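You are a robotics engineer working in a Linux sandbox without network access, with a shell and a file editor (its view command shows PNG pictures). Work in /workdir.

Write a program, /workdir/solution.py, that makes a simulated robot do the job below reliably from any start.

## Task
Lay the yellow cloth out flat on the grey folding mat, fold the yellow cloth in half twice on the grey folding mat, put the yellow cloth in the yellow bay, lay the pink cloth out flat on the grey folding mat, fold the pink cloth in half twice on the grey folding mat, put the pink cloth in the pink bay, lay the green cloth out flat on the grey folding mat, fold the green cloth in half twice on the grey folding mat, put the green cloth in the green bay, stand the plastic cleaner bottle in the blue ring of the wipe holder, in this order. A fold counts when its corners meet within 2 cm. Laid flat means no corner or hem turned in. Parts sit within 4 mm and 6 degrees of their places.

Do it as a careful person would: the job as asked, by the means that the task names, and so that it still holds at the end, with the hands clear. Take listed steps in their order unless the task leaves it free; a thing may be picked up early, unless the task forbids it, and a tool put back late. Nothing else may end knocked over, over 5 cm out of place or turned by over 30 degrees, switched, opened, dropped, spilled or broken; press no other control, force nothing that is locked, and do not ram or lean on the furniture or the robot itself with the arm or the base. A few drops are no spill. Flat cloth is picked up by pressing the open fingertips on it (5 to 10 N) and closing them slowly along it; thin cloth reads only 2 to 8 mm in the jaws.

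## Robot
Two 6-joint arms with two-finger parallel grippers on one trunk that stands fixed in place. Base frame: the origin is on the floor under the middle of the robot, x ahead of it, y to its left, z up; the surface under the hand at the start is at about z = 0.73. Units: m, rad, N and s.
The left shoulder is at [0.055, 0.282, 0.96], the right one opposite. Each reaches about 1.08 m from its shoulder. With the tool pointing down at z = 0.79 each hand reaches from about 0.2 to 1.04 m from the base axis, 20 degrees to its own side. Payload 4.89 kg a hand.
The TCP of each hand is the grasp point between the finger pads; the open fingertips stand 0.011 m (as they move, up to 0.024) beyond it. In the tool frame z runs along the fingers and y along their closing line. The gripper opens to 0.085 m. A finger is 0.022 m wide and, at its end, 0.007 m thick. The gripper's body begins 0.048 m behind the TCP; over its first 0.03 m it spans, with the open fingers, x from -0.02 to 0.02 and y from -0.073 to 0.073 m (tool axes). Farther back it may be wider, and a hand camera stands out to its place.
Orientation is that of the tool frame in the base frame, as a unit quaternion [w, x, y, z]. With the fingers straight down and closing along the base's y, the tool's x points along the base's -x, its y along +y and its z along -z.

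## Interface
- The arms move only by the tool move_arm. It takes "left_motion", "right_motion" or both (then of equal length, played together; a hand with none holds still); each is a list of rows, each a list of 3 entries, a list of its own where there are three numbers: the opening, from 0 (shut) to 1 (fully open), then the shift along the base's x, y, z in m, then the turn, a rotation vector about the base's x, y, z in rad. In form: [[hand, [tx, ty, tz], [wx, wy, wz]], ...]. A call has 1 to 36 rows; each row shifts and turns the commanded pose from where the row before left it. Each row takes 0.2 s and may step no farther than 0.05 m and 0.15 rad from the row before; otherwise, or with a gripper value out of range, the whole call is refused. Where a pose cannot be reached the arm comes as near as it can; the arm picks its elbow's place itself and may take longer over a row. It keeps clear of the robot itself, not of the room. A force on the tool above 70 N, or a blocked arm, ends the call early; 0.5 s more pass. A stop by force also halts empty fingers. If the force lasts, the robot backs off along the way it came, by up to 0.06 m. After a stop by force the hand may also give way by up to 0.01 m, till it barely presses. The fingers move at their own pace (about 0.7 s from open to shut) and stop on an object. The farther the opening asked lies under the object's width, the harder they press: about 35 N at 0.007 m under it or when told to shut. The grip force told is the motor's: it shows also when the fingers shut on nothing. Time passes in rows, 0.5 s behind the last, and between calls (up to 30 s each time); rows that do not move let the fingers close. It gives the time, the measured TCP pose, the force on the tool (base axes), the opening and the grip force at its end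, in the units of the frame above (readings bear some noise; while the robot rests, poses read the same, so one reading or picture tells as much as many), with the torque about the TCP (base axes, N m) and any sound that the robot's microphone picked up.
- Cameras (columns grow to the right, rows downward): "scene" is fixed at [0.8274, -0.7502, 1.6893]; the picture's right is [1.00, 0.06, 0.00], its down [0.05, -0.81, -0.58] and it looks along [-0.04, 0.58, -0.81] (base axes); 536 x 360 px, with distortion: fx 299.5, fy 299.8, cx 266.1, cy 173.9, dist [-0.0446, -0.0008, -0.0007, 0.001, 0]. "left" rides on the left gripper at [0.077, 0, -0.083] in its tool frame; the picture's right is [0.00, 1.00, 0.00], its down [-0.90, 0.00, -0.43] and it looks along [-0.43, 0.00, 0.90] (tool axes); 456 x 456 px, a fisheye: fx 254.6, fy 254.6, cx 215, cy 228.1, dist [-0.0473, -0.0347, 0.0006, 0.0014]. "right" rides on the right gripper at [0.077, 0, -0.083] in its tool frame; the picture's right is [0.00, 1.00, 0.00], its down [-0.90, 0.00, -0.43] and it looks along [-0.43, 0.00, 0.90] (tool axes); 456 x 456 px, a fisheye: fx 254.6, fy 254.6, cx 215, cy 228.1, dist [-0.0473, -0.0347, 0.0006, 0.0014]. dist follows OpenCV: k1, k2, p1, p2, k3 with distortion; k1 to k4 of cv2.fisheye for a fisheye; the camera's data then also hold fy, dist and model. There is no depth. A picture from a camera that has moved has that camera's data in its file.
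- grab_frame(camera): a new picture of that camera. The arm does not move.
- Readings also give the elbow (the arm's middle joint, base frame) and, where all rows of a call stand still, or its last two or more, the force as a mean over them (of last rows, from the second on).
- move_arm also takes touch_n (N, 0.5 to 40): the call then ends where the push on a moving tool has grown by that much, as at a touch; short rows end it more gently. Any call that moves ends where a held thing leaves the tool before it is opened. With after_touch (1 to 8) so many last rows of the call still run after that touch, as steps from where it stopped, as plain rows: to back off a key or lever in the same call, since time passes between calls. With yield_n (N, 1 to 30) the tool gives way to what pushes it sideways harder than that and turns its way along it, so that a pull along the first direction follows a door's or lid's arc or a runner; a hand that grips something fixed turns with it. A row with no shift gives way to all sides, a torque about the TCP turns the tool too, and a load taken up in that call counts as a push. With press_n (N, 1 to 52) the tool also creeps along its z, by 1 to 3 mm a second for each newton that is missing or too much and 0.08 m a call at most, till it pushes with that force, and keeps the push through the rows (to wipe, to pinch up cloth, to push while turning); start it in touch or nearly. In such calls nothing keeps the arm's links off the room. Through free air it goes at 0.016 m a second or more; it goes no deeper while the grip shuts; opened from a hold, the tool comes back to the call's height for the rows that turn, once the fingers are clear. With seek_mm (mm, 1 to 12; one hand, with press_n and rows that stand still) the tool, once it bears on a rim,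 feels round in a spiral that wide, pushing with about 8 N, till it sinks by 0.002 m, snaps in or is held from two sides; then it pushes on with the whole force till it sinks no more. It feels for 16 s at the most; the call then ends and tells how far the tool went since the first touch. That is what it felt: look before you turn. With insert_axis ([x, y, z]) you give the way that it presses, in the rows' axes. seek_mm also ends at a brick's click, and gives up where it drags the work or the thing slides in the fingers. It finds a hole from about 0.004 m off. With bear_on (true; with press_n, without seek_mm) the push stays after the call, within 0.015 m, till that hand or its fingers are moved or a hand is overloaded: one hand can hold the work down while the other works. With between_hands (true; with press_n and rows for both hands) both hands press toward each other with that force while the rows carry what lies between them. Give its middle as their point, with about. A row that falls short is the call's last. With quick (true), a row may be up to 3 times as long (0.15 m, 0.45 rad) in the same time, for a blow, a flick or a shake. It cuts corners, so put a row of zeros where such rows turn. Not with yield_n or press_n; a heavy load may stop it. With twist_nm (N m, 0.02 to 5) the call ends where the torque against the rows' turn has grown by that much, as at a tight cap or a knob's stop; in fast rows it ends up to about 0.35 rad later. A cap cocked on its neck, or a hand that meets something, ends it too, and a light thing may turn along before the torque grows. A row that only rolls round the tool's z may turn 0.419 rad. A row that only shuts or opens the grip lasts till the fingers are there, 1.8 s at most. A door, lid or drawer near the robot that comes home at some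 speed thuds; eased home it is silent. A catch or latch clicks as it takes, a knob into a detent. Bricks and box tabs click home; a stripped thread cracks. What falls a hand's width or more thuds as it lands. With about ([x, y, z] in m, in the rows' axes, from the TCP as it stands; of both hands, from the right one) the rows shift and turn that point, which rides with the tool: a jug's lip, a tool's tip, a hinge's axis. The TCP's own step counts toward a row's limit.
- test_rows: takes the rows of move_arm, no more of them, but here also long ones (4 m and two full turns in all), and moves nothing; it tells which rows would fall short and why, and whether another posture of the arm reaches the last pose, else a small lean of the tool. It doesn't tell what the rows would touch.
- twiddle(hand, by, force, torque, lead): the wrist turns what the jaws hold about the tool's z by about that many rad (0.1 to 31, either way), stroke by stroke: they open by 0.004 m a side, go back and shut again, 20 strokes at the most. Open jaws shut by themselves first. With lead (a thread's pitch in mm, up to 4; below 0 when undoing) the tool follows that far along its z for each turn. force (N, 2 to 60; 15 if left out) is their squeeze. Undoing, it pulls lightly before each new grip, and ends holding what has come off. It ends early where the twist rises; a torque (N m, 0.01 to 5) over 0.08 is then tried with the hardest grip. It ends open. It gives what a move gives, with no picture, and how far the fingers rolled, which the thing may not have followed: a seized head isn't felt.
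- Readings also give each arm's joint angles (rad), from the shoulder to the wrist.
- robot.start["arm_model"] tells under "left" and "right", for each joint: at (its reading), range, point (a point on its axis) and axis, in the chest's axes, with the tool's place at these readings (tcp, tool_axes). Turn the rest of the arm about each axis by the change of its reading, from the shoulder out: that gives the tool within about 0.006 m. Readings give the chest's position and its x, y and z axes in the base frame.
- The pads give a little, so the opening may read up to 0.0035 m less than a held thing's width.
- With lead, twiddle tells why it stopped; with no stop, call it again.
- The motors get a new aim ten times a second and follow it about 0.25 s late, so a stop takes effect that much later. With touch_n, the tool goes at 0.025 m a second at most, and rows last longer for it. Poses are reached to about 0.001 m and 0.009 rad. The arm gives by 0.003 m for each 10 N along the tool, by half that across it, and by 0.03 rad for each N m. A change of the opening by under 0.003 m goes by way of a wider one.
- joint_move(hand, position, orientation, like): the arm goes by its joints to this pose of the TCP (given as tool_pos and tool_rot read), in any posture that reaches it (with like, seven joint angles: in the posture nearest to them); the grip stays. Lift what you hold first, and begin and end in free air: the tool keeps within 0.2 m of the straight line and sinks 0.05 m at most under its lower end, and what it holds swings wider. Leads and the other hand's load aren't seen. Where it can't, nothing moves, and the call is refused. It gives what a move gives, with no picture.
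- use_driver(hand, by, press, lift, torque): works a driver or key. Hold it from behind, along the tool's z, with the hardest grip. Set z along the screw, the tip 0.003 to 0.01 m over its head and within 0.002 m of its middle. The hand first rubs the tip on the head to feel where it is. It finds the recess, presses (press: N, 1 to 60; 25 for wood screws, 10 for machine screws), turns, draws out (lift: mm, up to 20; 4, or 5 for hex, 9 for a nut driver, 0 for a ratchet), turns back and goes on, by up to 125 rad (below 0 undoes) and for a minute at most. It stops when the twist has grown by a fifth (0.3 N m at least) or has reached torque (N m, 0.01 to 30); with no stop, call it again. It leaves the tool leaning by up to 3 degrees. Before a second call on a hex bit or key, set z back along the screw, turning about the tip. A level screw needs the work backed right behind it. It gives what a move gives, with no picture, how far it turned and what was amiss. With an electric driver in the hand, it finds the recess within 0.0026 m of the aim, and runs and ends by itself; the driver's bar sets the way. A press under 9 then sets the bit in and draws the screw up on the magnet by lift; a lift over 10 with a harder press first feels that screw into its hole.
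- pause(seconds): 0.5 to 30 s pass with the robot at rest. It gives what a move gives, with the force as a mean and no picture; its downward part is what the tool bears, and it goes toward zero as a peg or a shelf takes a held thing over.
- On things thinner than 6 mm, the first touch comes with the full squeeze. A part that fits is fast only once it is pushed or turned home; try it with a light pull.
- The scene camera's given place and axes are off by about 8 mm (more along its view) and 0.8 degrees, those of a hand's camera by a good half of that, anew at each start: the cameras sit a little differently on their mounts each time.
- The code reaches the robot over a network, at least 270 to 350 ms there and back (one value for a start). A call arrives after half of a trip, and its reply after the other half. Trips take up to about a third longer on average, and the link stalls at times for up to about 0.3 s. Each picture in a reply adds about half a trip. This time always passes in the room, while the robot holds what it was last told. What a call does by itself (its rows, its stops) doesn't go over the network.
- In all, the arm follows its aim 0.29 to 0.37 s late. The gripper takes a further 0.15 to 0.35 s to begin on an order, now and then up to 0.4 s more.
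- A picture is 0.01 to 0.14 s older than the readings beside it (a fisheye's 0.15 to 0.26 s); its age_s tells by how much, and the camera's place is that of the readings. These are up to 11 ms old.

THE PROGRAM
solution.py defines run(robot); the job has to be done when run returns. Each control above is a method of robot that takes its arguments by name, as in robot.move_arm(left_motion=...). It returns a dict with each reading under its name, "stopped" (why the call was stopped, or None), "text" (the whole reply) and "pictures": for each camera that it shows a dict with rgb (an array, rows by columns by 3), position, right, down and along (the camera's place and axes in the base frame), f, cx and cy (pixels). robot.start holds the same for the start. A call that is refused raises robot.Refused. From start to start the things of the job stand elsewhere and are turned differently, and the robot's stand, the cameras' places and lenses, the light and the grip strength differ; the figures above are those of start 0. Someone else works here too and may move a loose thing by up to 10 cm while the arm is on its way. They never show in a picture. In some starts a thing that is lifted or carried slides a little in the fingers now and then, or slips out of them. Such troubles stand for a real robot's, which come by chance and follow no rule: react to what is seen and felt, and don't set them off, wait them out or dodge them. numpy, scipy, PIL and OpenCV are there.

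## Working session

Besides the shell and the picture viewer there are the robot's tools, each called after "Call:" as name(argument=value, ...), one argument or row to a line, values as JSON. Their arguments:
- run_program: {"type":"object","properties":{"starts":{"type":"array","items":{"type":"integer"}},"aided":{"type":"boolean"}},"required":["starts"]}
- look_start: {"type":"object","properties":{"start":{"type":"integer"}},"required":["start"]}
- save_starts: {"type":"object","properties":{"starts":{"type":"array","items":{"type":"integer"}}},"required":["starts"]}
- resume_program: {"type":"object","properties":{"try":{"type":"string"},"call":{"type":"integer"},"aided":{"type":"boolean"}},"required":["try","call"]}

Start 0 reads:
time_s: 0.0
left_tool_pos: [0.5825, 0.2679, 0.9945]
left_tool_rot: [0.0, 0.0, 1.0, 0.0]
left_ft_force: [1.1, 0.2, 0.7]
left_moment: [0.0, 0.02, -0.02]
left_finger_gap: 0.0853
left_finger_force: 0.0
left_joint angles: [0.035, 0.148, 0.0, 1.799, 1.948, 1.571, 0.033]
left_elbow: [0.1215, 0.4104, 1.3814]
right_tool_pos: [0.6089, -0.2331, 0.984]
right_tool_rot: [0.0, 0.001, 1.0, 0.0]
right_ft_force: [0.4, 0.0, 0.1]
right_moment: [-0.02, 0.02, 0.0]
right_finger_gap: 0.0853
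right_finger_force: 0.0
right_joint angles: [0.096, 0.239, 0.0, 1.716, 1.955, 1.571, 0.096]
right_elbow: [0.1607, -0.4036, 1.3738]
chest position: [-0.0, -0.0, 0.9599]
chest axes: [[1.0, -0.0004, 0.0], [0.0004, 1.0, 0.0], [0.0, 0.0, 1.0]]
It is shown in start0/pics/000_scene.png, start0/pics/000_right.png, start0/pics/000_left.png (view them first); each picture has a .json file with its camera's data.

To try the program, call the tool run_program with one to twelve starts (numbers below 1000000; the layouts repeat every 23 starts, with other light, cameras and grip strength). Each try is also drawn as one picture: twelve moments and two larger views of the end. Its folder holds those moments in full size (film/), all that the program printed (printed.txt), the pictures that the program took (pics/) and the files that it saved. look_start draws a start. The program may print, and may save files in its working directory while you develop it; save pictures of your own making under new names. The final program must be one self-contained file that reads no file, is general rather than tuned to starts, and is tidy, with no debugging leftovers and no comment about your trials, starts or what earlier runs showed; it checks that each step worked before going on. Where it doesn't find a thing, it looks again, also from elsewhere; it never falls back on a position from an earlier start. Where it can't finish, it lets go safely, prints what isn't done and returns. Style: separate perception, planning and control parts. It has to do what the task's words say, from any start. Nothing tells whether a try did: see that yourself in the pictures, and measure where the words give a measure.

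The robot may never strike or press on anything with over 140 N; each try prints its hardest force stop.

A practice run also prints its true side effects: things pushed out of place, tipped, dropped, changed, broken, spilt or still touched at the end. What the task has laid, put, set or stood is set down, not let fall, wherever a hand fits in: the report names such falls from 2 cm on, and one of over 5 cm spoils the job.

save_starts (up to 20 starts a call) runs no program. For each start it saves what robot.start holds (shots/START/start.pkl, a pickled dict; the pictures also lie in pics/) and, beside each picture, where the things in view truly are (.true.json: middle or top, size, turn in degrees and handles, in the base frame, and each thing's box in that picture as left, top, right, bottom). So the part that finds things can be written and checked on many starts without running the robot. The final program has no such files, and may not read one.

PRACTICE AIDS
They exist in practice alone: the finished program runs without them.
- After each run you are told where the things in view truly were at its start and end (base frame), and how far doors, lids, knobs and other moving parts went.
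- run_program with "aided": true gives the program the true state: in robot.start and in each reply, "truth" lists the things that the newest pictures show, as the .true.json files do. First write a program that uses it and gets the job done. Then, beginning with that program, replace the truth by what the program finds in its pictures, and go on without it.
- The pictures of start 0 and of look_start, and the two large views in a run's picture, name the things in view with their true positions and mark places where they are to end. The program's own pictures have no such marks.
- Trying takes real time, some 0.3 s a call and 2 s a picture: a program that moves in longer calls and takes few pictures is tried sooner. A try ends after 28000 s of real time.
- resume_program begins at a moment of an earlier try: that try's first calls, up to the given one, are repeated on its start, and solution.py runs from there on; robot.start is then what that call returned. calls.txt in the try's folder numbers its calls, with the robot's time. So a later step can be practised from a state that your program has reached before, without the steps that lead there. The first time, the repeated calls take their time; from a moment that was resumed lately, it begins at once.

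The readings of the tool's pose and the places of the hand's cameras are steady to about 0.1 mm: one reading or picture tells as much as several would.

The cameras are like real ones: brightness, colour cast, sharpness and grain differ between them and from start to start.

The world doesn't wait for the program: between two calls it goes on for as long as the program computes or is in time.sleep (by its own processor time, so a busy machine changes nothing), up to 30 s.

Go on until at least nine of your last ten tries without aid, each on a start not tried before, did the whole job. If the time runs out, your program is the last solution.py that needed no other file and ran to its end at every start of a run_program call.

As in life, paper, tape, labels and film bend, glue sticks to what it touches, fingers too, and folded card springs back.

```bash
cd /workdir; ls -laR . | head -50; cat start0/pics/*.json; nproc; free -g; python3 -V; pip list 2>/dev/null | head -50
```

```text
.:
total 16
drwxr-xr-x  4 agent agent 4096 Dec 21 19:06 .
drwxr-xr-x 22 root  root  4096 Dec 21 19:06 ..
drwxr-xr-x  2 agent agent 4096 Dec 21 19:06 pics
drwxr-xr-x  3 agent agent 4096 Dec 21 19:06 start0

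./pics:
total 8
drwxr-xr-x 2 agent agent 4096 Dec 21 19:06 .
drwxr-xr-x 4 agent agent 4096 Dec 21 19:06 ..

./start0:
total 12
drwxr-xr-x 3 agent agent 4096 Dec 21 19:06 .
drwxr-xr-x 4 agent agent 4096 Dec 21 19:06 ..
drwxr-xr-x 2 agent agent 4096 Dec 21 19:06 pics

./start0/pics:
total 736
drwxr-xr-x 2 agent agent   4096 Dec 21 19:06 .
drwxr-xr-x 3 agent agent   4096 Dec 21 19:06 ..
-rw-r--r-- 1 agent agent    269 Jan  1  1970 000_left.json
-rw-r--r-- 1 agent agent 233042 Jan  1  1970 000_left.png
-rw-r--r-- 1 agent agent    271 Jan  1  1970 000_right.json
-rw-r--r-- 1 agent agent 249557 Jan  1  1970 000_right.png
-rw-r--r-- 1 agent agent    275 Jan  1  1970 000_scene.json
-rw-r--r-- 1 agent agent 249462 Jan  1  1970 000_scene.png
{"position": [0.506, 0.2679, 1.0791], "right": [0.0005, 1.0, 0.0009], "down": [0.903, -0.0008, 0.4298], "along": [0.4298, 0.0005, -0.903], "f": 254.6, "cx": 215.0, "cy": 228.1, "fy": 254.6, "dist": [-0.0473, -0.0347, 0.0006, 0.0014], "model": "fisheye", "age_s": 0.254}{"position": [0.534, -0.2333, 1.0662], "right": [0.001, 1.0, 0.0012], "down": [0.9031, -0.0014, 0.4295], "along": [0.4295, 0.0007, -0.9031], "f": 254.6, "cx": 215.0, "cy": 228.1, "fy": 254.6, "dist": [-0.0473, -0.0347, 0.0006, 0.0014], "model": "fisheye", "age_s": 0.218}{"position": [0.8274, -0.7502, 1.6893], "right": [0.998, 0.0625, 0.0], "down": [0.0509, -0.8129, -0.5801], "along": [-0.0362, 0.579, -0.8145], "f": 299.5, "cx": 266.1, "cy": 173.9, "fy": 299.8, "dist": [-0.0446, -0.0008, -0.0007, 0.001, 0], "model": "radial", "age_s": 0.055}2
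               total        used        free      shared  buff/cache   available
Mem:               3           0           3           0           0           3
Swap:              0           0           0
Python 3.13.15
```

View /workdir/start0/pics/000_scene.png

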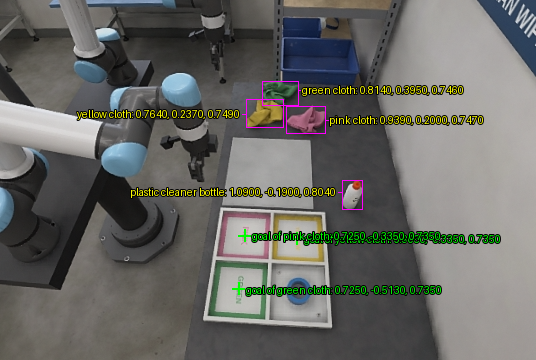

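View /workdir/start0/pics/000_right.png

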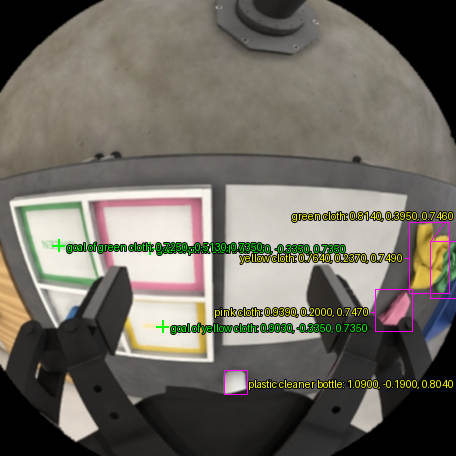

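View /workdir/start0/pics/000_left.png

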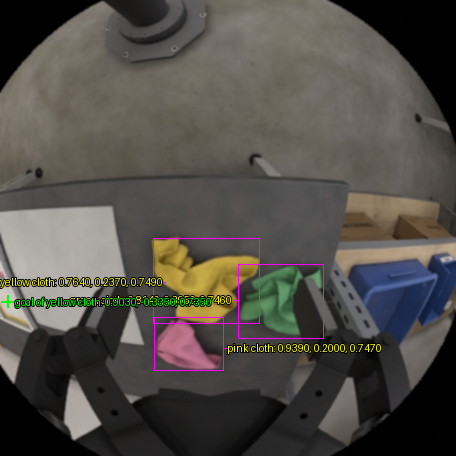

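Call:
save_starts(
  starts=[0,1,2,3,4,5,6,7,8,9,10,11],
)

```text
shots/0: start.pkl, pics/000_scene.true.json, pics/000_right.true.json, pics/000_left.true.json
shots/1: start.pkl, pics/000_scene.true.json, pics/000_right.true.json, pics/000_left.true.json
shots/2: start.pkl, pics/000_scene.true.json, pics/000_right.true.json, pics/000_left.true.json
shots/3: start.pkl, pics/000_scene.true.json, pics/000_right.true.json, pics/000_left.true.json
shots/4: start.pkl, pics/000_scene.true.json, pics/000_right.true.json, pics/000_left.true.json
shots/5: start.pkl, pics/000_scene.true.json, pics/000_right.true.json, pics/000_left.true.json
shots/6: start.pkl, pics/000_scene.true.json, pics/000_right.true.json, pics/000_left.true.json
shots/7: start.pkl, pics/000_scene.true.json, pics/000_right.true.json, pics/000_left.true.json
shots/8: start.pkl, pics/000_scene.true.json, pics/000_right.true.json, pics/000_left.true.json
shots/9: start.pkl, pics/000_scene.true.json, pics/000_right.true.json, pics/000_left.true.json
shots/10: start.pkl, pics/000_scene.true.json, pics/000_right.true.json, pics/000_left.true.json
shots/11: start.pkl, pics/000_scene.true.json, pics/000_right.true.json, pics/000_left.true.json
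```

```bash
cd /workdir; python3 -c "
import numpy, scipy, cv2, PIL
print(numpy.__version__, scipy.__version__, cv2.__version__, PIL.__version__)
import importlib
for m in ['matplotlib','mujoco','skimage','sklearn','torch','numba']:
    try:
        importlib.import_module(m); print(m,'ok')
    except Exception as e: print(m,'no')
"; which gcc g++ cc
```

```text
2.3.5 1.16.1 4.12.0 12.3.0
matplotlib no
mujoco ok
skimage no
sklearn no
torch no
numba nowhich: no gcc in (/usr/local/sbin:/usr/local/bin:/usr/sbin:/usr/bin:/sbin:/bin)
which: no g++ in (/usr/local/sbin:/usr/local/bin:/usr/sbin:/usr/bin:/sbin:/bin)
which: no cc in (/usr/local/sbin:/usr/local/bin:/usr/sbin:/usr/bin:/sbin:/bin)
```

```bash
cd /workdir; ls shots/0 shots/0/pics; cat shots/0/pics/000_scene.true.json; echo; python3 -c "
import pickle
d=pickle.load(open('shots/0/start.pkl','rb'))
for k,v in d.items():
    if k=='pictures':
        for c,p in v.items(): print(c,{a:(b if a!='rgb' else b.shape) for a,b in p.items()})
    else: print(k,':',v)
import mujoco; print(mujoco.__version__)
"
```

```text
shots/0:
pics
start.pkl

shots/0/pics:
000_left.json
000_left.png
000_left.true.json
000_right.json
000_right.png
000_right.true.json
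000_scene.json
000_scene.png
000_scene.true.json
{"time_s": 0.0, "things": [{"name": "yellow cloth", "centre": [0.764, 0.237, 0.749], "corners": [[0.835, 0.201, 0.754], [0.837, 0.264, 0.762], [0.718, 0.339, 0.739], [0.687, 0.171, 0.731]], "top_z": 0.782, "box": [246, 99, 283, 127]}, {"name": "grey folding mat", "top": [0.795, -0.055, 0.733], "size": [0.33, 0.33], "yaw": -90.0}, {"name": "yellow bay", "top": [0.903, -0.335, 0.735], "size": [0.166, 0.166], "yaw": -90.0}, {"name": "pink cloth", "centre": [0.939, 0.2, 0.747], "corners": [[0.938, 0.144, 0.736], [1.024, 0.224, 0.741], [1.032, 0.277, 0.739], [0.855, 0.202, 0.743]], "top_z": 0.784, "box": [286, 106, 325, 133]}, {"name": "pink bay", "top": [0.725, -0.335, 0.735], "size": [0.166, 0.166], "yaw": -90.0}, {"name": "green cloth", "centre": [0.814, 0.395, 0.746], "corners": [[0.843, 0.316, 0.745], [0.911, 0.451, 0.741], [0.742, 0.454, 0.732], [0.768, 0.334, 0.731]], "top_z": 0.782, "box": [262, 81, 298, 105]}, {"name": "green bay", "top": [0.725, -0.513, 0.735], "size": [0.166, 0.166], "yaw": -90.0}, {"name": "plastic cleaner bottle", "centre": [1.09, -0.19, 0.804], "size": [0.05, 0.05, 0.148], "yaw": 61.0, "tilt": 0, "foot_top_z": [0.73, 0.878], "box": [342, 180, 362, 209]}]}
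stopped : None
text : time_s: 0.0
left_tool_pos: [0.5825, 0.2679, 0.9945]
left_tool_rot: [0.0, 0.0, 1.0, 0.0]
left_ft_force: [1.1, 0.2, 0.7]
left_moment: [0.0, 0.02, -0.02]
left_finger_gap: 0.0853
left_finger_force: 0.0
left_joint angles: [0.035, 0.148, 0.0, 1.799, 1.948, 1.571, 0.033]
left_elbow: [0.1215, 0.4104, 1.3814]
right_tool_pos: [0.6089, -0.2331, 0.984]
right_tool_rot: [0.0, 0.001, 1.0, 0.0]
right_ft_force: [0.4, 0.0, 0.1]
right_moment: [-0.02, 0.02, 0.0]
right_finger_gap: 0.0853
right_finger_force: 0.0
right_joint angles: [0.096, 0.239, 0.0, 1.716, 1.955, 1.571, 0.096]
right_elbow: [0.1607, -0.4036, 1.3738]
chest position: [-0.0, -0.0, 0.9599]
chest axes: [[1.0, -0.0004, 0.0], [0.0004, 1.0, 0.0], [0.0, 0.0, 1.0]]
time_s : 0.0
left_tool_pos : [0.5825, 0.2679, 0.9945]
left_tool_rot : [0.0, 0.0, 1.0, 0.0]
left_ft_force : [1.1, 0.2, 0.7]
left_moment : [0.0, 0.02, -0.02]
left_finger_gap : 0.0853
left_finger_force : 0.0
left_joint angles : [0.035, 0.148, 0.0, 1.799, 1.948, 1.571, 0.033]
left_elbow : [0.1215, 0.4104, 1.3814]
right_tool_pos : [0.6089, -0.2331, 0.984]
right_tool_rot : [0.0, 0.001, 1.0, 0.0]
right_ft_force : [0.4, 0.0, 0.1]
right_moment : [-0.02, 0.02, 0.0]
right_finger_gap : 0.0853
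right_finger_force : 0.0
right_joint angles : [0.096, 0.239, 0.0, 1.716, 1.955, 1.571, 0.096]
right_elbow : [0.1607, -0.4036, 1.3738]
chest position : [-0.0, -0.0, 0.9599]
chest axes : [[1.0, -0.0004, 0.0], [0.0004, 1.0, 0.0], [0.0, 0.0, 1.0]]
scene {'position': array([ 0.8274, -0.7502,  1.6893]), 'right': array([0.998 , 0.0625, 0.    ]), 'down': array([ 0.0509, -0.8129, -0.5801]), 'along': array([-0.0362,  0.579 , -0.8145]), 'f': 299.5, 'cx': 266.1, 'cy': 173.9, 'fy': 299.8, 'dist': array([-0.0446, -0.0008, -0.0007,  0.001 ,  0.    ]), 'model': 'radial', 'age_s': 0.055, 'rgb': (360, 536, 3)}
right {'position': array([ 0.534 , -0.2333,  1.0662]), 'right': array([0.001 , 1.    , 0.0012]), 'down': array([ 0.9031, -0.0014,  0.4295]), 'along': array([ 4.295e-01,  7.000e-04, -9.031e-01]), 'f': 254.6, 'cx': 215.0, 'cy': 228.1, 'fy': 254.6, 'dist': array([-0.0473, -0.0347,  0.0006,  0.0014]), 'model': 'fisheye', 'age_s': 0.218, 'rgb': (456, 456, 3)}
left {'position': array([0.506 , 0.2679, 1.0791]), 'right': array([5.e-04, 1.e+00, 9.e-04]), 'down': array([ 9.030e-01, -8.000e-04,  4.298e-01]), 'along': array([ 4.298e-01,  5.000e-04, -9.030e-01]), 'f': 254.6, 'cx': 215.0, 'cy': 228.1, 'fy': 254.6, 'dist': array([-0.0473, -0.0347,  0.0006,  0.0014]), 'model': 'fisheye', 'age_s': 0.254, 'rgb': (456, 456, 3)}
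arm_model : {'left': {'at': [0.03403, 0.148, 0.0, 1.79856, 1.94691, 1.57045, 0.03386], 'range': [[-2.96706, 2.96706], [-1.65806, 1.95477], [0.0, 0.0], [0.03491, 2.86234], [-1.15192, 4.76475], [-2.96706, 2.96706], [-3.05433, 3.05433]], 'point': [[0.06, 0.42, 0.0], [0.0553, 0.2821, 0.0], [0.0553, 0.2821, 0.0], [0.1224, 0.4109, 0.4203], [0.4869, 0.3984, 0.2764], [0.4825, 0.2715, 0.2764], [0.5825, 0.2681, 0.1765]], 'axis': [[0.0, 0.0, -1.0], [0.0341, 0.9994, 0.0], [0.0, 0.0, 0.0], [0.0341, 0.9994, 0.0], [-0.0341, -0.9994, 0.0], [0.9994, -0.0341, 0.0003], [-0.0003, 0.0003, 1.0]], 'slides': [False, False, False, False, False, False, False], 'tcp': [0.5825, 0.268, 0.0344], 'tool_axes': [[-1.0, 0.0002, -0.0003], [0.0002, 1.0, -0.0003], [0.0003, -0.0003, -1.0]]}, 'right': {'at': [0.09529, 0.23981, 0.0, 1.71531, 1.95512, 1.5708, 0.09582], 'range': [[-2.96706, 2.96706], [-1.65806, 1.95477], [0.0, 0.0], [0.03491, 2.86234], [-1.15192, 4.76475], [-2.96706, 2.96706], [-3.05433, 3.05433]], 'point': [[0.06, -0.42, 0.0], [0.0469, -0.2826, 0.0], [0.0469, -0.2826, 0.0], [0.1598, -0.4034, 0.4128], [0.5216, -0.3688, 0.2659], [0.5095, -0.2424, 0.2659], [0.609, -0.2329, 0.1659]], 'axis': [[0.0, 0.0, 1.0], [-0.0952, 0.9955, 0.0], [0.0, 0.0, 0.0], [-0.0952, 0.9955, 0.0], [0.0952, -0.9955, 0.0], [-0.9955, -0.0952, 0.0], [0.0, 0.0, -1.0]], 'slides': [False, False, False, False, False, False, False], 'tcp': [0.609, -0.2329, 0.0238], 'tool_axes': [[-1.0, 0.0005, 0.0], [0.0005, 1.0, 0.0], [0.0, 0.0, -1.0]]}}
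3.10.0
```

```bash
cd /workdir; mkdir -p dev view; cat > dev/montage.py <<'E'
import sys, cv2, numpy as np
def montage(ims, cols, labels=None):
    h=max(i.shape[0] for i in ims); w=max(i.shape[1] for i in ims)
    rows=(len(ims)+cols-1)//cols
    M=np.zeros((rows*h,cols*w,3),np.uint8)
    for k,i in enumerate(ims):
        if i.ndim==2: i=cv2.cvtColor(i,cv2.COLOR_GRAY2BGR)
        r,c=divmod(k,cols); M[r*h:r*h+i.shape[0],c*w:c*w+i.shape[1]]=i
        if labels: cv2.putText(M,str(labels[k]),(c*w+4,r*h+16),0,0.5,(0,0,255),1,cv2.LINE_AA)
    return M
if __name__=='__main__':
    out=sys.argv[1]; cols=int(sys.argv[2]); sc=float(sys.argv[3]); fs=sys.argv[4:]
    ims=[cv2.resize(cv2.imread(f),None,fx=sc,fy=sc,interpolation=cv2.INTER_CUBIC if sc>1 else cv2.INTER_AREA) for f in fs]
    cv2.imwrite(out,montage(ims,cols,[f.split('/')[-1][:-4] for f in fs]))
E
python3 - <<'E'
import sys; sys.path.insert(0,'dev')
from montage import *
ims=[cv2.imread(f'shots/{i}/pics/000_scene.png') for i in range(12)]
cv2.imwrite('view/m.png',montage(ims,3,list(range(12))))
E
```

```text
(no output)
```

View /workdir/view/m.png

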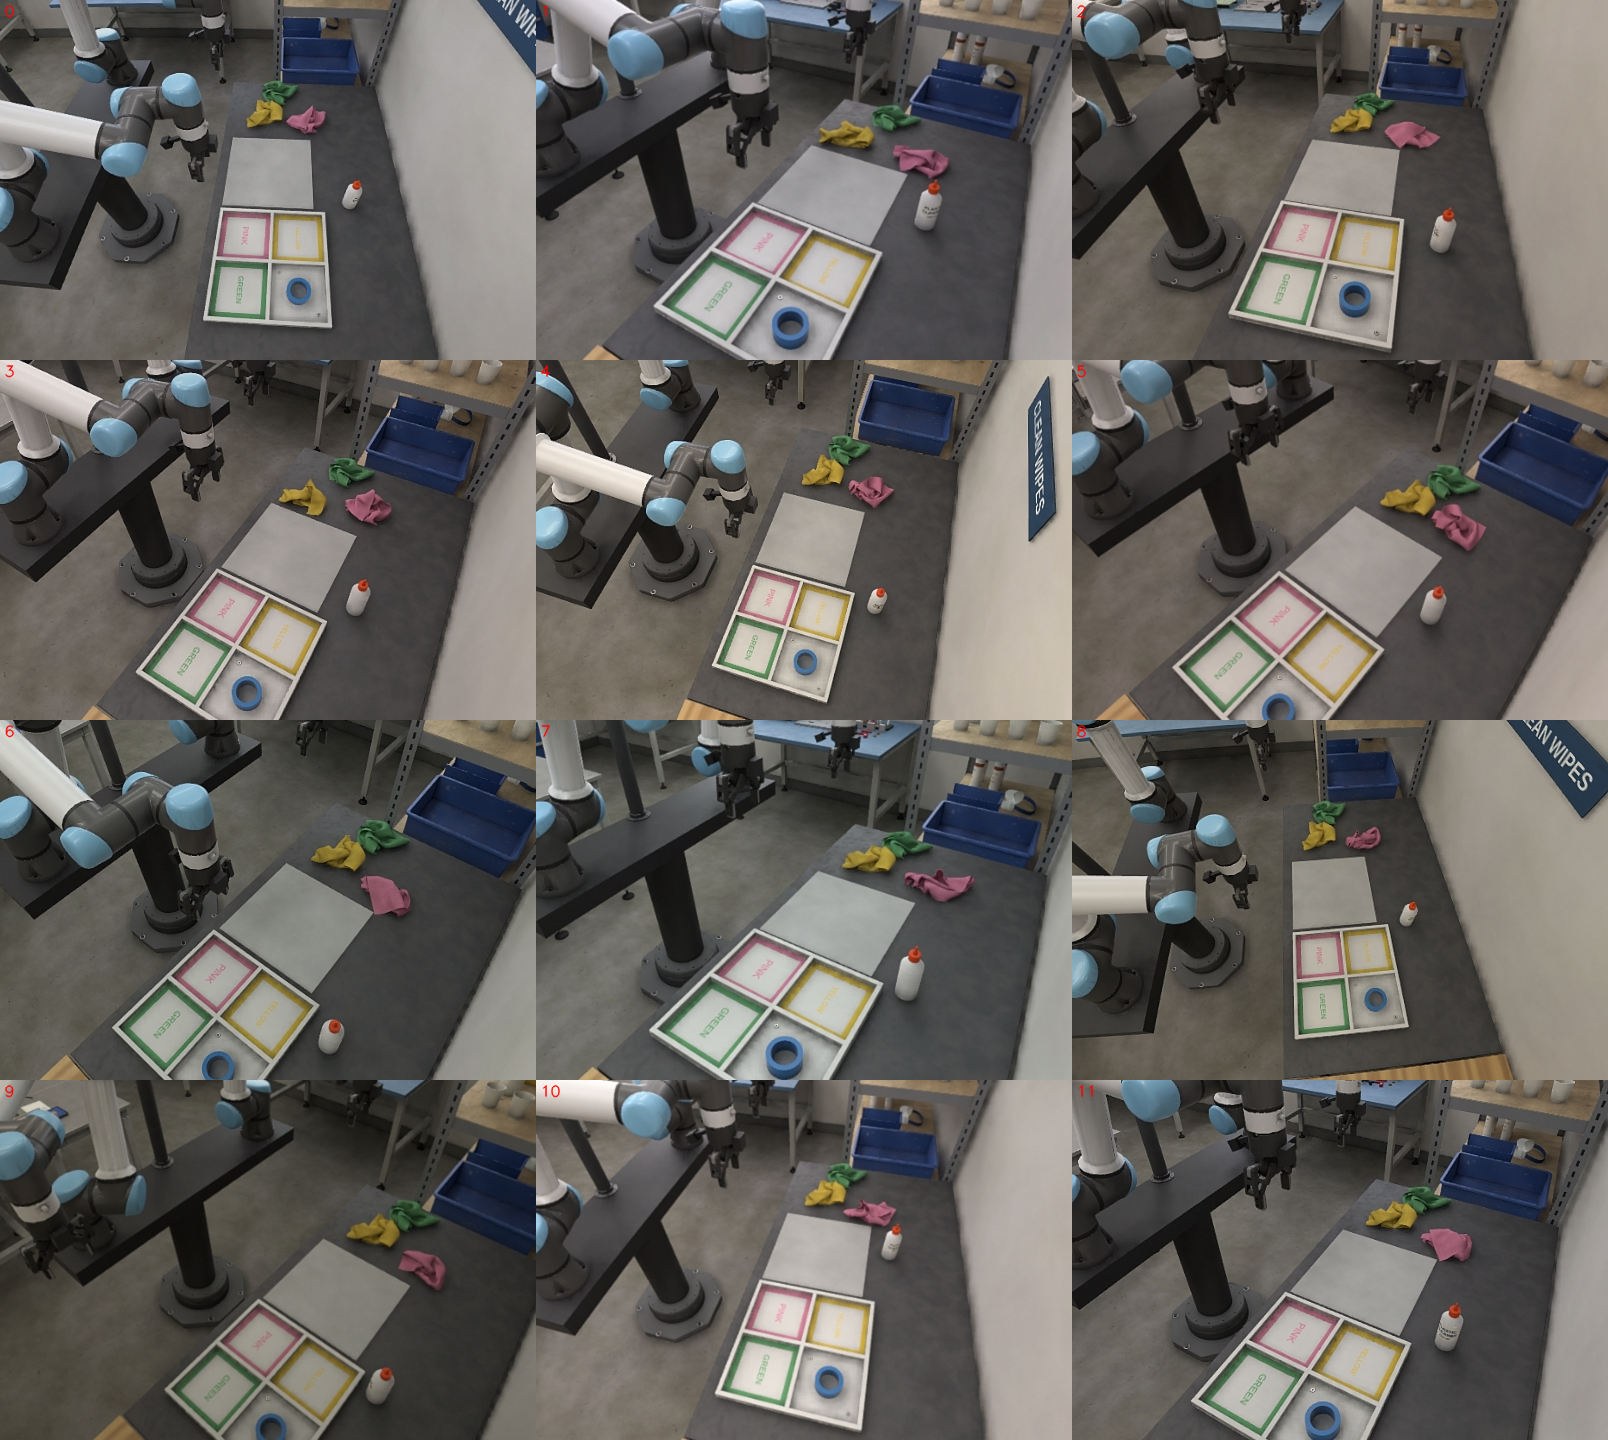

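Call:
save_starts(
  starts=[12,13,14,15,16,17,18,19,20,21,22],
)

```text
shots/12: start.pkl, pics/000_scene.true.json, pics/000_right.true.json, pics/000_left.true.json
shots/13: start.pkl, pics/000_scene.true.json, pics/000_right.true.json, pics/000_left.true.json
shots/14: start.pkl, pics/000_scene.true.json, pics/000_right.true.json, pics/000_left.true.json
shots/15: start.pkl, pics/000_scene.true.json, pics/000_right.true.json, pics/000_left.true.json
shots/16: start.pkl, pics/000_scene.true.json, pics/000_right.true.json, pics/000_left.true.json
shots/17: start.pkl, pics/000_scene.true.json, pics/000_right.true.json, pics/000_left.true.json
shots/18: start.pkl, pics/000_scene.true.json, pics/000_right.true.json, pics/000_left.true.json
shots/19: start.pkl, pics/000_scene.true.json, pics/000_right.true.json, pics/000_left.true.json
shots/20: start.pkl, pics/000_scene.true.json, pics/000_right.true.json, pics/000_left.true.json
shots/21: start.pkl, pics/000_scene.true.json, pics/000_right.true.json, pics/000_left.true.json
shots/22: start.pkl, pics/000_scene.true.json, pics/000_right.true.json, pics/000_left.true.json
```

```bash
cd /workdir; python3 - <<'E'
import json,pickle,numpy as np
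for i in range(23):
    t=json.load(open(f'shots/{i}/pics/000_scene.true.json'))['things']
    d=pickle.load(open(f'shots/{i}/start.pkl','rb'))
    T={x['name']:x for x in t}
    print(i,'mat',T['grey folding mat']['top'],T['grey folding mat']['size'],T['grey folding mat']['yaw'],'Y',T['yellow bay']['top'],'P',T['pink bay']['top'],'G',T['green bay']['top'],T['green bay']['yaw'],'bot',T['plastic cleaner bottle']['centre'],T['plastic cleaner bottle']['size'])
    print('    ',[T[c+' cloth']['centre'] for c in ('yellow','pink','green')], d['left_tool_pos'], d['right_tool_pos'],d['right_tool_rot'], d['pictures']['scene']['position'], d['pictures']['scene']['f'], d['pictures']['left']['f'], d['pictures']['left']['rgb'].shape,[k for k in T if k not in ('grey folding mat','yellow bay','pink bay','green bay','plastic cleaner bottle','yellow cloth','pink cloth','green cloth')])
E
```

```text
0 mat [0.795, -0.055, 0.733] [0.33, 0.33] -90.0 Y [0.903, -0.335, 0.735] P [0.725, -0.335, 0.735] G [0.725, -0.513, 0.735] -90.0 bot [1.09, -0.19, 0.804] [0.05, 0.05, 0.148]
     [[0.764, 0.237, 0.749], [0.939, 0.2, 0.747], [0.814, 0.395, 0.746]] [0.5825, 0.2679, 0.9945] [0.6089, -0.2331, 0.984] [0.0, 0.001, 1.0, 0.0] [ 0.8274 -0.7502  1.6893] 299.5 254.6 (456, 456, 3) []
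1 mat [0.795, -0.055, 0.733] [0.33, 0.33] -90.0 Y [0.903, -0.335, 0.735] P [0.725, -0.335, 0.735] G [0.725, -0.513, 0.735] -90.0 bot [1.058, -0.077, 0.804] [0.05, 0.05, 0.148]
     [[0.72, 0.205, 0.744], [0.978, 0.183, 0.748], [0.814, 0.395, 0.746]] [0.6916, 0.2769, 0.9947] [0.7068, -0.3176, 0.9874] [0.0, 0.0, 1.0, 0.0] [ 1.1172 -0.8752  1.4654] 391.7 254.6 (456, 456, 3) ['sample cup']
2 mat [0.795, -0.055, 0.733] [0.33, 0.33] -90.0 Y [0.903, -0.335, 0.735] P [0.725, -0.335, 0.735] G [0.725, -0.513, 0.735] -90.0 bot [1.098, -0.3, 0.804] [0.05, 0.05, 0.148]
     [[0.764, 0.237, 0.749], [0.978, 0.19, 0.747], [0.814, 0.395, 0.746]] [0.5203, 0.3062, 1.045] [0.5089, -0.2351, 1.044] [0.0, 0.001, 1.0, 0.0] [ 0.9483 -0.9187  1.4836] 346.3 254.6 (456, 456, 3) []
3 mat [0.795, -0.055, 0.733] [0.33, 0.33] -90.0 Y [0.903, -0.335, 0.735] P [0.725, -0.335, 0.735] G [0.725, -0.513, 0.735] -90.0 bot [1.048, -0.154, 0.804] [0.05, 0.05, 0.148]
     [[0.735, 0.182, 0.748], [0.95, 0.228, 0.757], [0.814, 0.395, 0.746]] [0.5016, 0.2498, 1.0474] [0.5818, -0.1712, 1.0076] [0.0, 0.0, 1.0, 0.0] [ 1.0701 -0.7184  1.6534] 358.6 254.6 (456, 456, 3) []
4 mat [0.795, -0.055, 0.733] [0.33, 0.33] -90.0 Y [0.903, -0.335, 0.735] P [0.725, -0.335, 0.735] G [0.725, -0.513, 0.735] -90.0 bot [1.073, -0.264, 0.804] [0.05, 0.05, 0.148]
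     [[0.764, 0.237, 0.749], [0.953, 0.199, 0.751], [0.814, 0.395, 0.746]] [0.5468, 0.3008, 1.0432] [0.6266, -0.2521, 1.037] [0.0, 0.0, 1.0, 0.0] [ 0.9763 -0.8419  2.0457] 412.5 254.6 (456, 456, 3) []
5 mat [0.795, -0.055, 0.733] [0.33, 0.33] -90.0 Y [0.903, -0.335, 0.735] P [0.725, -0.335, 0.735] G [0.725, -0.513, 0.735] -90.0 bot [1.033, -0.081, 0.804] [0.05, 0.05, 0.148]
     [[0.763, 0.237, 0.749], [0.93, 0.23, 0.752], [0.813, 0.396, 0.746]] [0.6647, 0.3855, 0.9913] [0.5377, -0.1576, 1.0784] [0.0, 0.0, 1.0, 0.0] [ 1.1638 -0.6168  1.6907] 396.3 254.6 (456, 456, 3) ['sample cup']
6 mat [0.795, -0.055, 0.733] [0.33, 0.33] -90.0 Y [0.903, -0.335, 0.735] P [0.725, -0.335, 0.735] G [0.725, -0.513, 0.735] -90.0 bot [1.066, -0.302, 0.804] [0.05, 0.05, 0.148]
     [[0.764, 0.237, 0.749], [0.958, 0.182, 0.748], [0.814, 0.395, 0.746]] [0.6058, 0.2577, 1.0824] [0.7031, -0.2871, 0.9892] [0.0, 0.0, 1.0, 0.0] [ 1.1504 -0.6285  1.7066] 389.4 254.6 (456, 456, 3) []
7 mat [0.795, -0.055, 0.733] [0.33, 0.33] -90.0 Y [0.903, -0.335, 0.735] P [0.725, -0.335, 0.735] G [0.725, -0.513, 0.735] -90.0 bot [1.047, -0.223, 0.804] [0.05, 0.05, 0.148]
     [[0.764, 0.237, 0.749], [0.997, 0.22, 0.746], [0.814, 0.395, 0.746]] [0.5963, 0.3107, 0.9972] [0.5735, -0.1703, 1.062] [0.0, 0.0, 1.0, 0.0] [ 1.1489 -0.8538  1.4696] 400.9 254.6 (456, 456, 3) []
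8 mat [0.795, -0.055, 0.733] [0.33, 0.33] -90.0 Y [0.903, -0.335, 0.735] P [0.725, -0.335, 0.735] G [0.725, -0.513, 0.735] -90.0 bot [1.075, -0.225, 0.804] [0.05, 0.05, 0.148]
     [[0.764, 0.237, 0.749], [0.963, 0.195, 0.75], [0.814, 0.395, 0.746]] [0.576, 0.3428, 1.0777] [0.5225, -0.2034, 0.9934] [0.0, 0.0, 1.0, 0.0] [ 0.7585 -0.6837  1.7393] 284.1 254.6 (456, 456, 3) ['sample cup']
9 mat [0.795, -0.055, 0.733] [0.33, 0.33] -90.0 Y [0.903, -0.335, 0.735] P [0.725, -0.335, 0.735] G [0.725, -0.513, 0.735] -90.0 bot [1.048, -0.27, 0.804] [0.05, 0.05, 0.148]
     [[0.764, 0.237, 0.749], [0.961, 0.199, 0.75], [0.814, 0.395, 0.746]] [0.5764, 0.3308, 1.0805] [0.4031, -0.6003, 1.0708] [0.0, 0.001, 1.0, 0.0] [ 1.0959 -0.7452  1.6911] 386.5 254.6 (456, 456, 3) ['sample cup']
10 mat [0.795, -0.055, 0.733] [0.33, 0.33] -90.0 Y [0.903, -0.335, 0.735] P [0.725, -0.335, 0.735] G [0.725, -0.513, 0.735] -90.0 bot [1.031, -0.02, 0.804] [0.05, 0.05, 0.148]
     [[0.764, 0.237, 0.749], [0.945, 0.173, 0.745], [0.814, 0.395, 0.746]] [0.508, 0.2363, 1.0819] [0.5422, -0.1414, 1.0709] [0.0, 0.001, 1.0, 0.0] [ 0.9004 -0.8215  1.5965] 322.7 254.6 (456, 456, 3) []
11 mat [0.795, -0.055, 0.733] [0.33, 0.33] -90.0 Y [0.903, -0.335, 0.735] P [0.725, -0.335, 0.735] G [0.725, -0.513, 0.735] -90.0 bot [1.068, -0.187, 0.804] [0.05, 0.05, 0.148]
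     [[0.764, 0.237, 0.749], [0.969, 0.185, 0.751], [0.814, 0.395, 0.746]] [0.575, 0.24, 0.9988] [0.6489, -0.262, 1.0813] [0.0, 0.0, 1.0, 0.0] [ 1.1037 -0.8395  1.5242] 384.2 254.6 (456, 456, 3) []
12 mat [0.795, -0.055, 0.733] [0.33, 0.33] -90.0 Y [0.903, -0.335, 0.735] P [0.725, -0.335, 0.735] G [0.725, -0.513, 0.735] -90.0 bot [1.094, -0.24, 0.804] [0.05, 0.05, 0.148]
     [[0.764, 0.237, 0.749], [0.929, 0.192, 0.747], [0.814, 0.395, 0.746]] [0.667, 0.3953, 1.0697] [0.6309, -0.2886, 1.0672] [0.0, 0.0, 1.0, 0.0] [ 0.9059 -0.9275  1.4799] 338.2 254.6 (456, 456, 3) ['sample cup']
13 mat [0.795, -0.055, 0.733] [0.33, 0.33] -90.0 Y [0.903, -0.335, 0.735] P [0.725, -0.335, 0.735] G [0.725, -0.513, 0.735] -90.0 bot [1.056, -0.204, 0.804] [0.05, 0.05, 0.148]
     [[0.764, 0.237, 0.749], [0.954, 0.206, 0.748], [0.814, 0.395, 0.746]] [0.5776, 0.2312, 1.0282] [0.5109, -0.2306, 1.0749] [0.0, 0.001, 1.0, 0.0] [ 0.8702 -0.9485  1.4361] 338.7 254.6 (456, 456, 3) []
14 mat [0.795, -0.055, 0.733] [0.33, 0.33] -90.0 Y [0.903, -0.335, 0.735] P [0.725, -0.335, 0.735] G [0.725, -0.513, 0.735] -90.0 bot [1.057, -0.088, 0.804] [0.05, 0.05, 0.148]
     [[0.764, 0.237, 0.749], [0.952, 0.2, 0.752], [0.814, 0.395, 0.746]] [0.558, 0.231, 1.0849] [0.5855, -0.2223, 1.0256] [0.0, 0.0, 1.0, 0.0] [ 1.1035 -0.9486  1.9287] 447.1 254.6 (456, 456, 3) []
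15 mat [0.795, -0.055, 0.733] [0.33, 0.33] -90.0 Y [0.903, -0.335, 0.735] P [0.725, -0.335, 0.735] G [0.725, -0.513, 0.735] -90.0 bot [1.064, -0.291, 0.804] [0.05, 0.05, 0.148]
     [[0.726, 0.2, 0.743], [0.964, 0.201, 0.75], [0.814, 0.395, 0.746]] [0.5853, 0.3308, 1.0534] [0.6498, -0.2165, 1.0683] [0.0, 0.0, 1.0, 0.0] [ 1.1181 -0.6298  1.7168] 374.0 254.6 (456, 456, 3) ['sample cup']
16 mat [0.795, -0.055, 0.733] [0.33, 0.33] -90.0 Y [0.903, -0.335, 0.735] P [0.725, -0.335, 0.735] G [0.725, -0.513, 0.735] -90.0 bot [1.058, -0.107, 0.804] [0.05, 0.05, 0.148]
     [[0.764, 0.237, 0.749], [0.977, 0.212, 0.748], [0.814, 0.395, 0.746]] [0.5982, 0.2537, 1.085] [0.6622, -0.2528, 1.0768] [0.0, 0.0, 1.0, 0.0] [ 1.1461 -0.5856  1.7309] 390.0 254.6 (456, 456, 3) []
17 mat [0.795, -0.055, 0.733] [0.33, 0.33] -90.0 Y [0.903, -0.335, 0.735] P [0.725, -0.335, 0.735] G [0.725, -0.513, 0.735] -90.0 bot [1.103, -0.228, 0.804] [0.05, 0.05, 0.148]
     [[0.764, 0.237, 0.749], [0.951, 0.17, 0.746], [0.814, 0.395, 0.746]] [0.6517, 0.3249, 1.0465] [0.5155, -0.22, 1.0218] [0.0, 0.0, 1.0, 0.0] [ 1.0887 -0.9074  1.4571] 383.8 254.6 (456, 456, 3) ['sample cup']
18 mat [0.795, -0.055, 0.733] [0.33, 0.33] -90.0 Y [0.903, -0.335, 0.735] P [0.725, -0.335, 0.735] G [0.725, -0.513, 0.735] -90.0 bot [1.045, -0.179, 0.804] [0.05, 0.05, 0.148]
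     [[0.764, 0.237, 0.749], [0.931, 0.229, 0.746], [0.814, 0.395, 0.746]] [0.6443, 0.3154, 1.0877] [0.585, -0.2736, 1.0393] [0.0, 0.0, 1.0, 0.0] [ 0.8451 -0.8771  1.5421] 318.5 254.6 (456, 456, 3) ['sample cup']
19 mat [0.795, -0.055, 0.733] [0.33, 0.33] -90.0 Y [0.903, -0.335, 0.735] P [0.725, -0.335, 0.735] G [0.725, -0.513, 0.735] -90.0 bot [1.084, -0.19, 0.804] [0.05, 0.05, 0.148]
     [[0.764, 0.237, 0.749], [0.979, 0.197, 0.746], [0.814, 0.395, 0.746]] [0.6856, 0.3429, 1.0665] [0.6119, -0.1676, 1.0467] [0.0, 0.0, 1.0, 0.0] [ 1.1428 -0.7066  1.6551] 386.2 254.6 (456, 456, 3) ['sample cup']
20 mat [0.795, -0.055, 0.733] [0.33, 0.33] -90.0 Y [0.903, -0.335, 0.735] P [0.725, -0.335, 0.735] G [0.725, -0.513, 0.735] -90.0 bot [1.069, -0.321, 0.804] [0.05, 0.05, 0.148]
     [[0.764, 0.237, 0.749], [0.94, 0.209, 0.75], [0.814, 0.395, 0.746]] [0.5059, 0.2421, 1.0637] [0.5197, -0.2099, 1.0879] [0.0, 0.001, 1.0, 0.0] [ 1.158  -0.7065  1.638 ] 383.1 254.6 (456, 456, 3) []
21 mat [0.795, -0.055, 0.733] [0.33, 0.33] -90.0 Y [0.903, -0.335, 0.735] P [0.725, -0.335, 0.735] G [0.725, -0.513, 0.735] -90.0 bot [1.071, -0.153, 0.804] [0.05, 0.05, 0.148]
     [[0.764, 0.237, 0.749], [0.928, 0.181, 0.75], [0.814, 0.395, 0.746]] [0.6784, 0.3172, 1.0369] [0.6792, -0.1822, 1.0115] [0.0, 0.0, 1.0, 0.0] [ 0.6632 -0.9509  1.4211] 319.5 254.6 (456, 456, 3) ['sample cup']
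22 mat [0.795, -0.055, 0.733] [0.33, 0.33] -90.0 Y [0.903, -0.335, 0.735] P [0.725, -0.335, 0.735] G [0.725, -0.513, 0.735] -90.0 bot [1.052, -0.161, 0.804] [0.05, 0.05, 0.148]
     [[0.711, 0.199, 0.747], [0.927, 0.189, 0.746], [0.814, 0.395, 0.746]] [0.5172, 0.2167, 1.0494] [0.5214, -0.2056, 1.061] [0.0, 0.001, 1.0, 0.0] [ 1.1146 -0.7463  1.6175] 377.5 254.6 (456, 456, 3) []
```

```bash
cd /workdir; python3 - <<'E'
import sys; sys.path.insert(0,'dev')
from montage import *
ims=[cv2.imread(f'shots/{i}/pics/000_left.png') for i in range(12)]
cv2.imwrite('view/m.png',montage(ims,4,list(range(12))))
im=cv2.imread('shots/1/pics/000_scene.png')
cv2.imwrite('view/a.png',cv2.resize(im,None,fx=3,fy=3,interpolation=cv2.INTER_CUBIC))
import json
for i in range(23):
    t=json.load(open(f'shots/{i}/pics/000_scene.true.json'))['things']
    for x in t:
        if x['name'] in('sample cup',) and i<9: print(i,x)
        if x['name'] in('pink cloth',): print(i,x['corners'],x['top_z'])
E
```

```text
0 [[0.938, 0.144, 0.736], [1.024, 0.224, 0.741], [1.032, 0.277, 0.739], [0.855, 0.202, 0.743]] 0.784
1 [[0.934, 0.118, 0.731], [1.048, 0.148, 0.747], [1.054, 0.249, 0.737], [0.881, 0.228, 0.744]] 0.783
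1 {'name': 'sample cup', 'centre': [0.88, 0.65, 1.13], 'size': [0.062, 0.06, 0.065], 'yaw': 180.0, 'tilt': 0, 'foot_top_z': [1.097, 1.163], 'box': [403, -16, 423, 7]}
2 [[0.96, 0.123, 0.731], [1.1, 0.216, 0.731], [1.052, 0.26, 0.734], [0.894, 0.21, 0.738]] 0.787
3 [[0.916, 0.183, 0.749], [1.028, 0.248, 0.743], [1.002, 0.312, 0.731], [0.869, 0.235, 0.746]] 0.82
4 [[0.988, 0.141, 0.732], [1.048, 0.244, 0.743], [0.882, 0.227, 0.758], [0.872, 0.207, 0.738]] 0.792
5 [[0.892, 0.168, 0.771], [1.009, 0.179, 0.738], [1.006, 0.303, 0.732], [0.856, 0.241, 0.758]] 0.794
5 {'name': 'sample cup', 'centre': [0.88, 0.65, 1.13], 'size': [0.062, 0.06, 0.065], 'yaw': -180.0, 'tilt': 0, 'foot_top_z': [1.097, 1.163], 'box': [451, -16, 479, 7]}
5 {'name': 'sample cup', 'centre': [0.97, 0.64, 1.13], 'size': [0.062, 0.06, 0.065], 'yaw': -180.0, 'tilt': 0, 'foot_top_z': [1.097, 1.163], 'box': [479, -12, 509, 19]}
6 [[0.964, 0.105, 0.731], [1.043, 0.188, 0.731], [1.001, 0.237, 0.746], [0.864, 0.191, 0.743]] 0.789
7 [[0.898, 0.187, 0.75], [1.077, 0.243, 0.734], [1.059, 0.303, 0.731], [0.891, 0.209, 0.742]] 0.783
8 [[0.913, 0.147, 0.754], [1.046, 0.192, 0.732], [1.04, 0.271, 0.745], [0.882, 0.202, 0.754]] 0.792
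8 {'name': 'sample cup', 'centre': [0.88, 0.65, 1.13], 'size': [0.062, 0.06, 0.065], 'yaw': 180.0, 'tilt': 0, 'foot_top_z': [1.097, 1.163], 'box': [256, -26, 272, -5]}
9 [[0.896, 0.152, 0.731], [1.037, 0.147, 0.736], [0.994, 0.252, 0.736], [0.883, 0.198, 0.755]] 0.786
10 [[1.006, 0.118, 0.738], [1.048, 0.233, 0.733], [0.896, 0.211, 0.759], [0.844, 0.161, 0.739]] 0.78
11 [[0.968, 0.109, 0.731], [1.037, 0.147, 0.736], [1.027, 0.262, 0.731], [0.882, 0.212, 0.733]] 0.794
12 [[0.91, 0.108, 0.735], [1.021, 0.161, 0.738], [0.969, 0.258, 0.731], [0.853, 0.226, 0.741]] 0.78
13 [[0.933, 0.137, 0.733], [1.047, 0.176, 0.761], [1.072, 0.235, 0.744], [0.863, 0.222, 0.732]] 0.795
14 [[0.877, 0.174, 0.754], [1.014, 0.164, 0.731], [1.031, 0.268, 0.744], [0.874, 0.208, 0.77]] 0.795
15 [[0.996, 0.139, 0.735], [1.071, 0.247, 0.739], [1.034, 0.275, 0.739], [0.876, 0.188, 0.763]] 0.793
16 [[0.972, 0.158, 0.767], [1.07, 0.236, 0.741], [1.014, 0.309, 0.732], [0.894, 0.211, 0.732]] 0.784
17 [[1.012, 0.114, 0.739], [1.053, 0.213, 0.731], [0.873, 0.199, 0.731], [0.86, 0.164, 0.736]] 0.785
18 [[0.91, 0.162, 0.744], [1.019, 0.236, 0.742], [1.029, 0.305, 0.737], [0.839, 0.231, 0.731]] 0.771
19 [[0.903, 0.152, 0.734], [1.069, 0.235, 0.762], [1.03, 0.274, 0.731], [0.879, 0.189, 0.754]] 0.783
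20 [[0.891, 0.149, 0.743], [1.029, 0.186, 0.737], [0.974, 0.289, 0.731], [0.858, 0.191, 0.774]] 0.787
21 [[0.887, 0.122, 0.731], [1.011, 0.142, 0.739], [1.02, 0.238, 0.732], [0.846, 0.201, 0.741]] 0.794
22 [[0.905, 0.114, 0.731], [1.026, 0.181, 0.733], [1.022, 0.264, 0.743], [0.833, 0.194, 0.736]] 0.773
```

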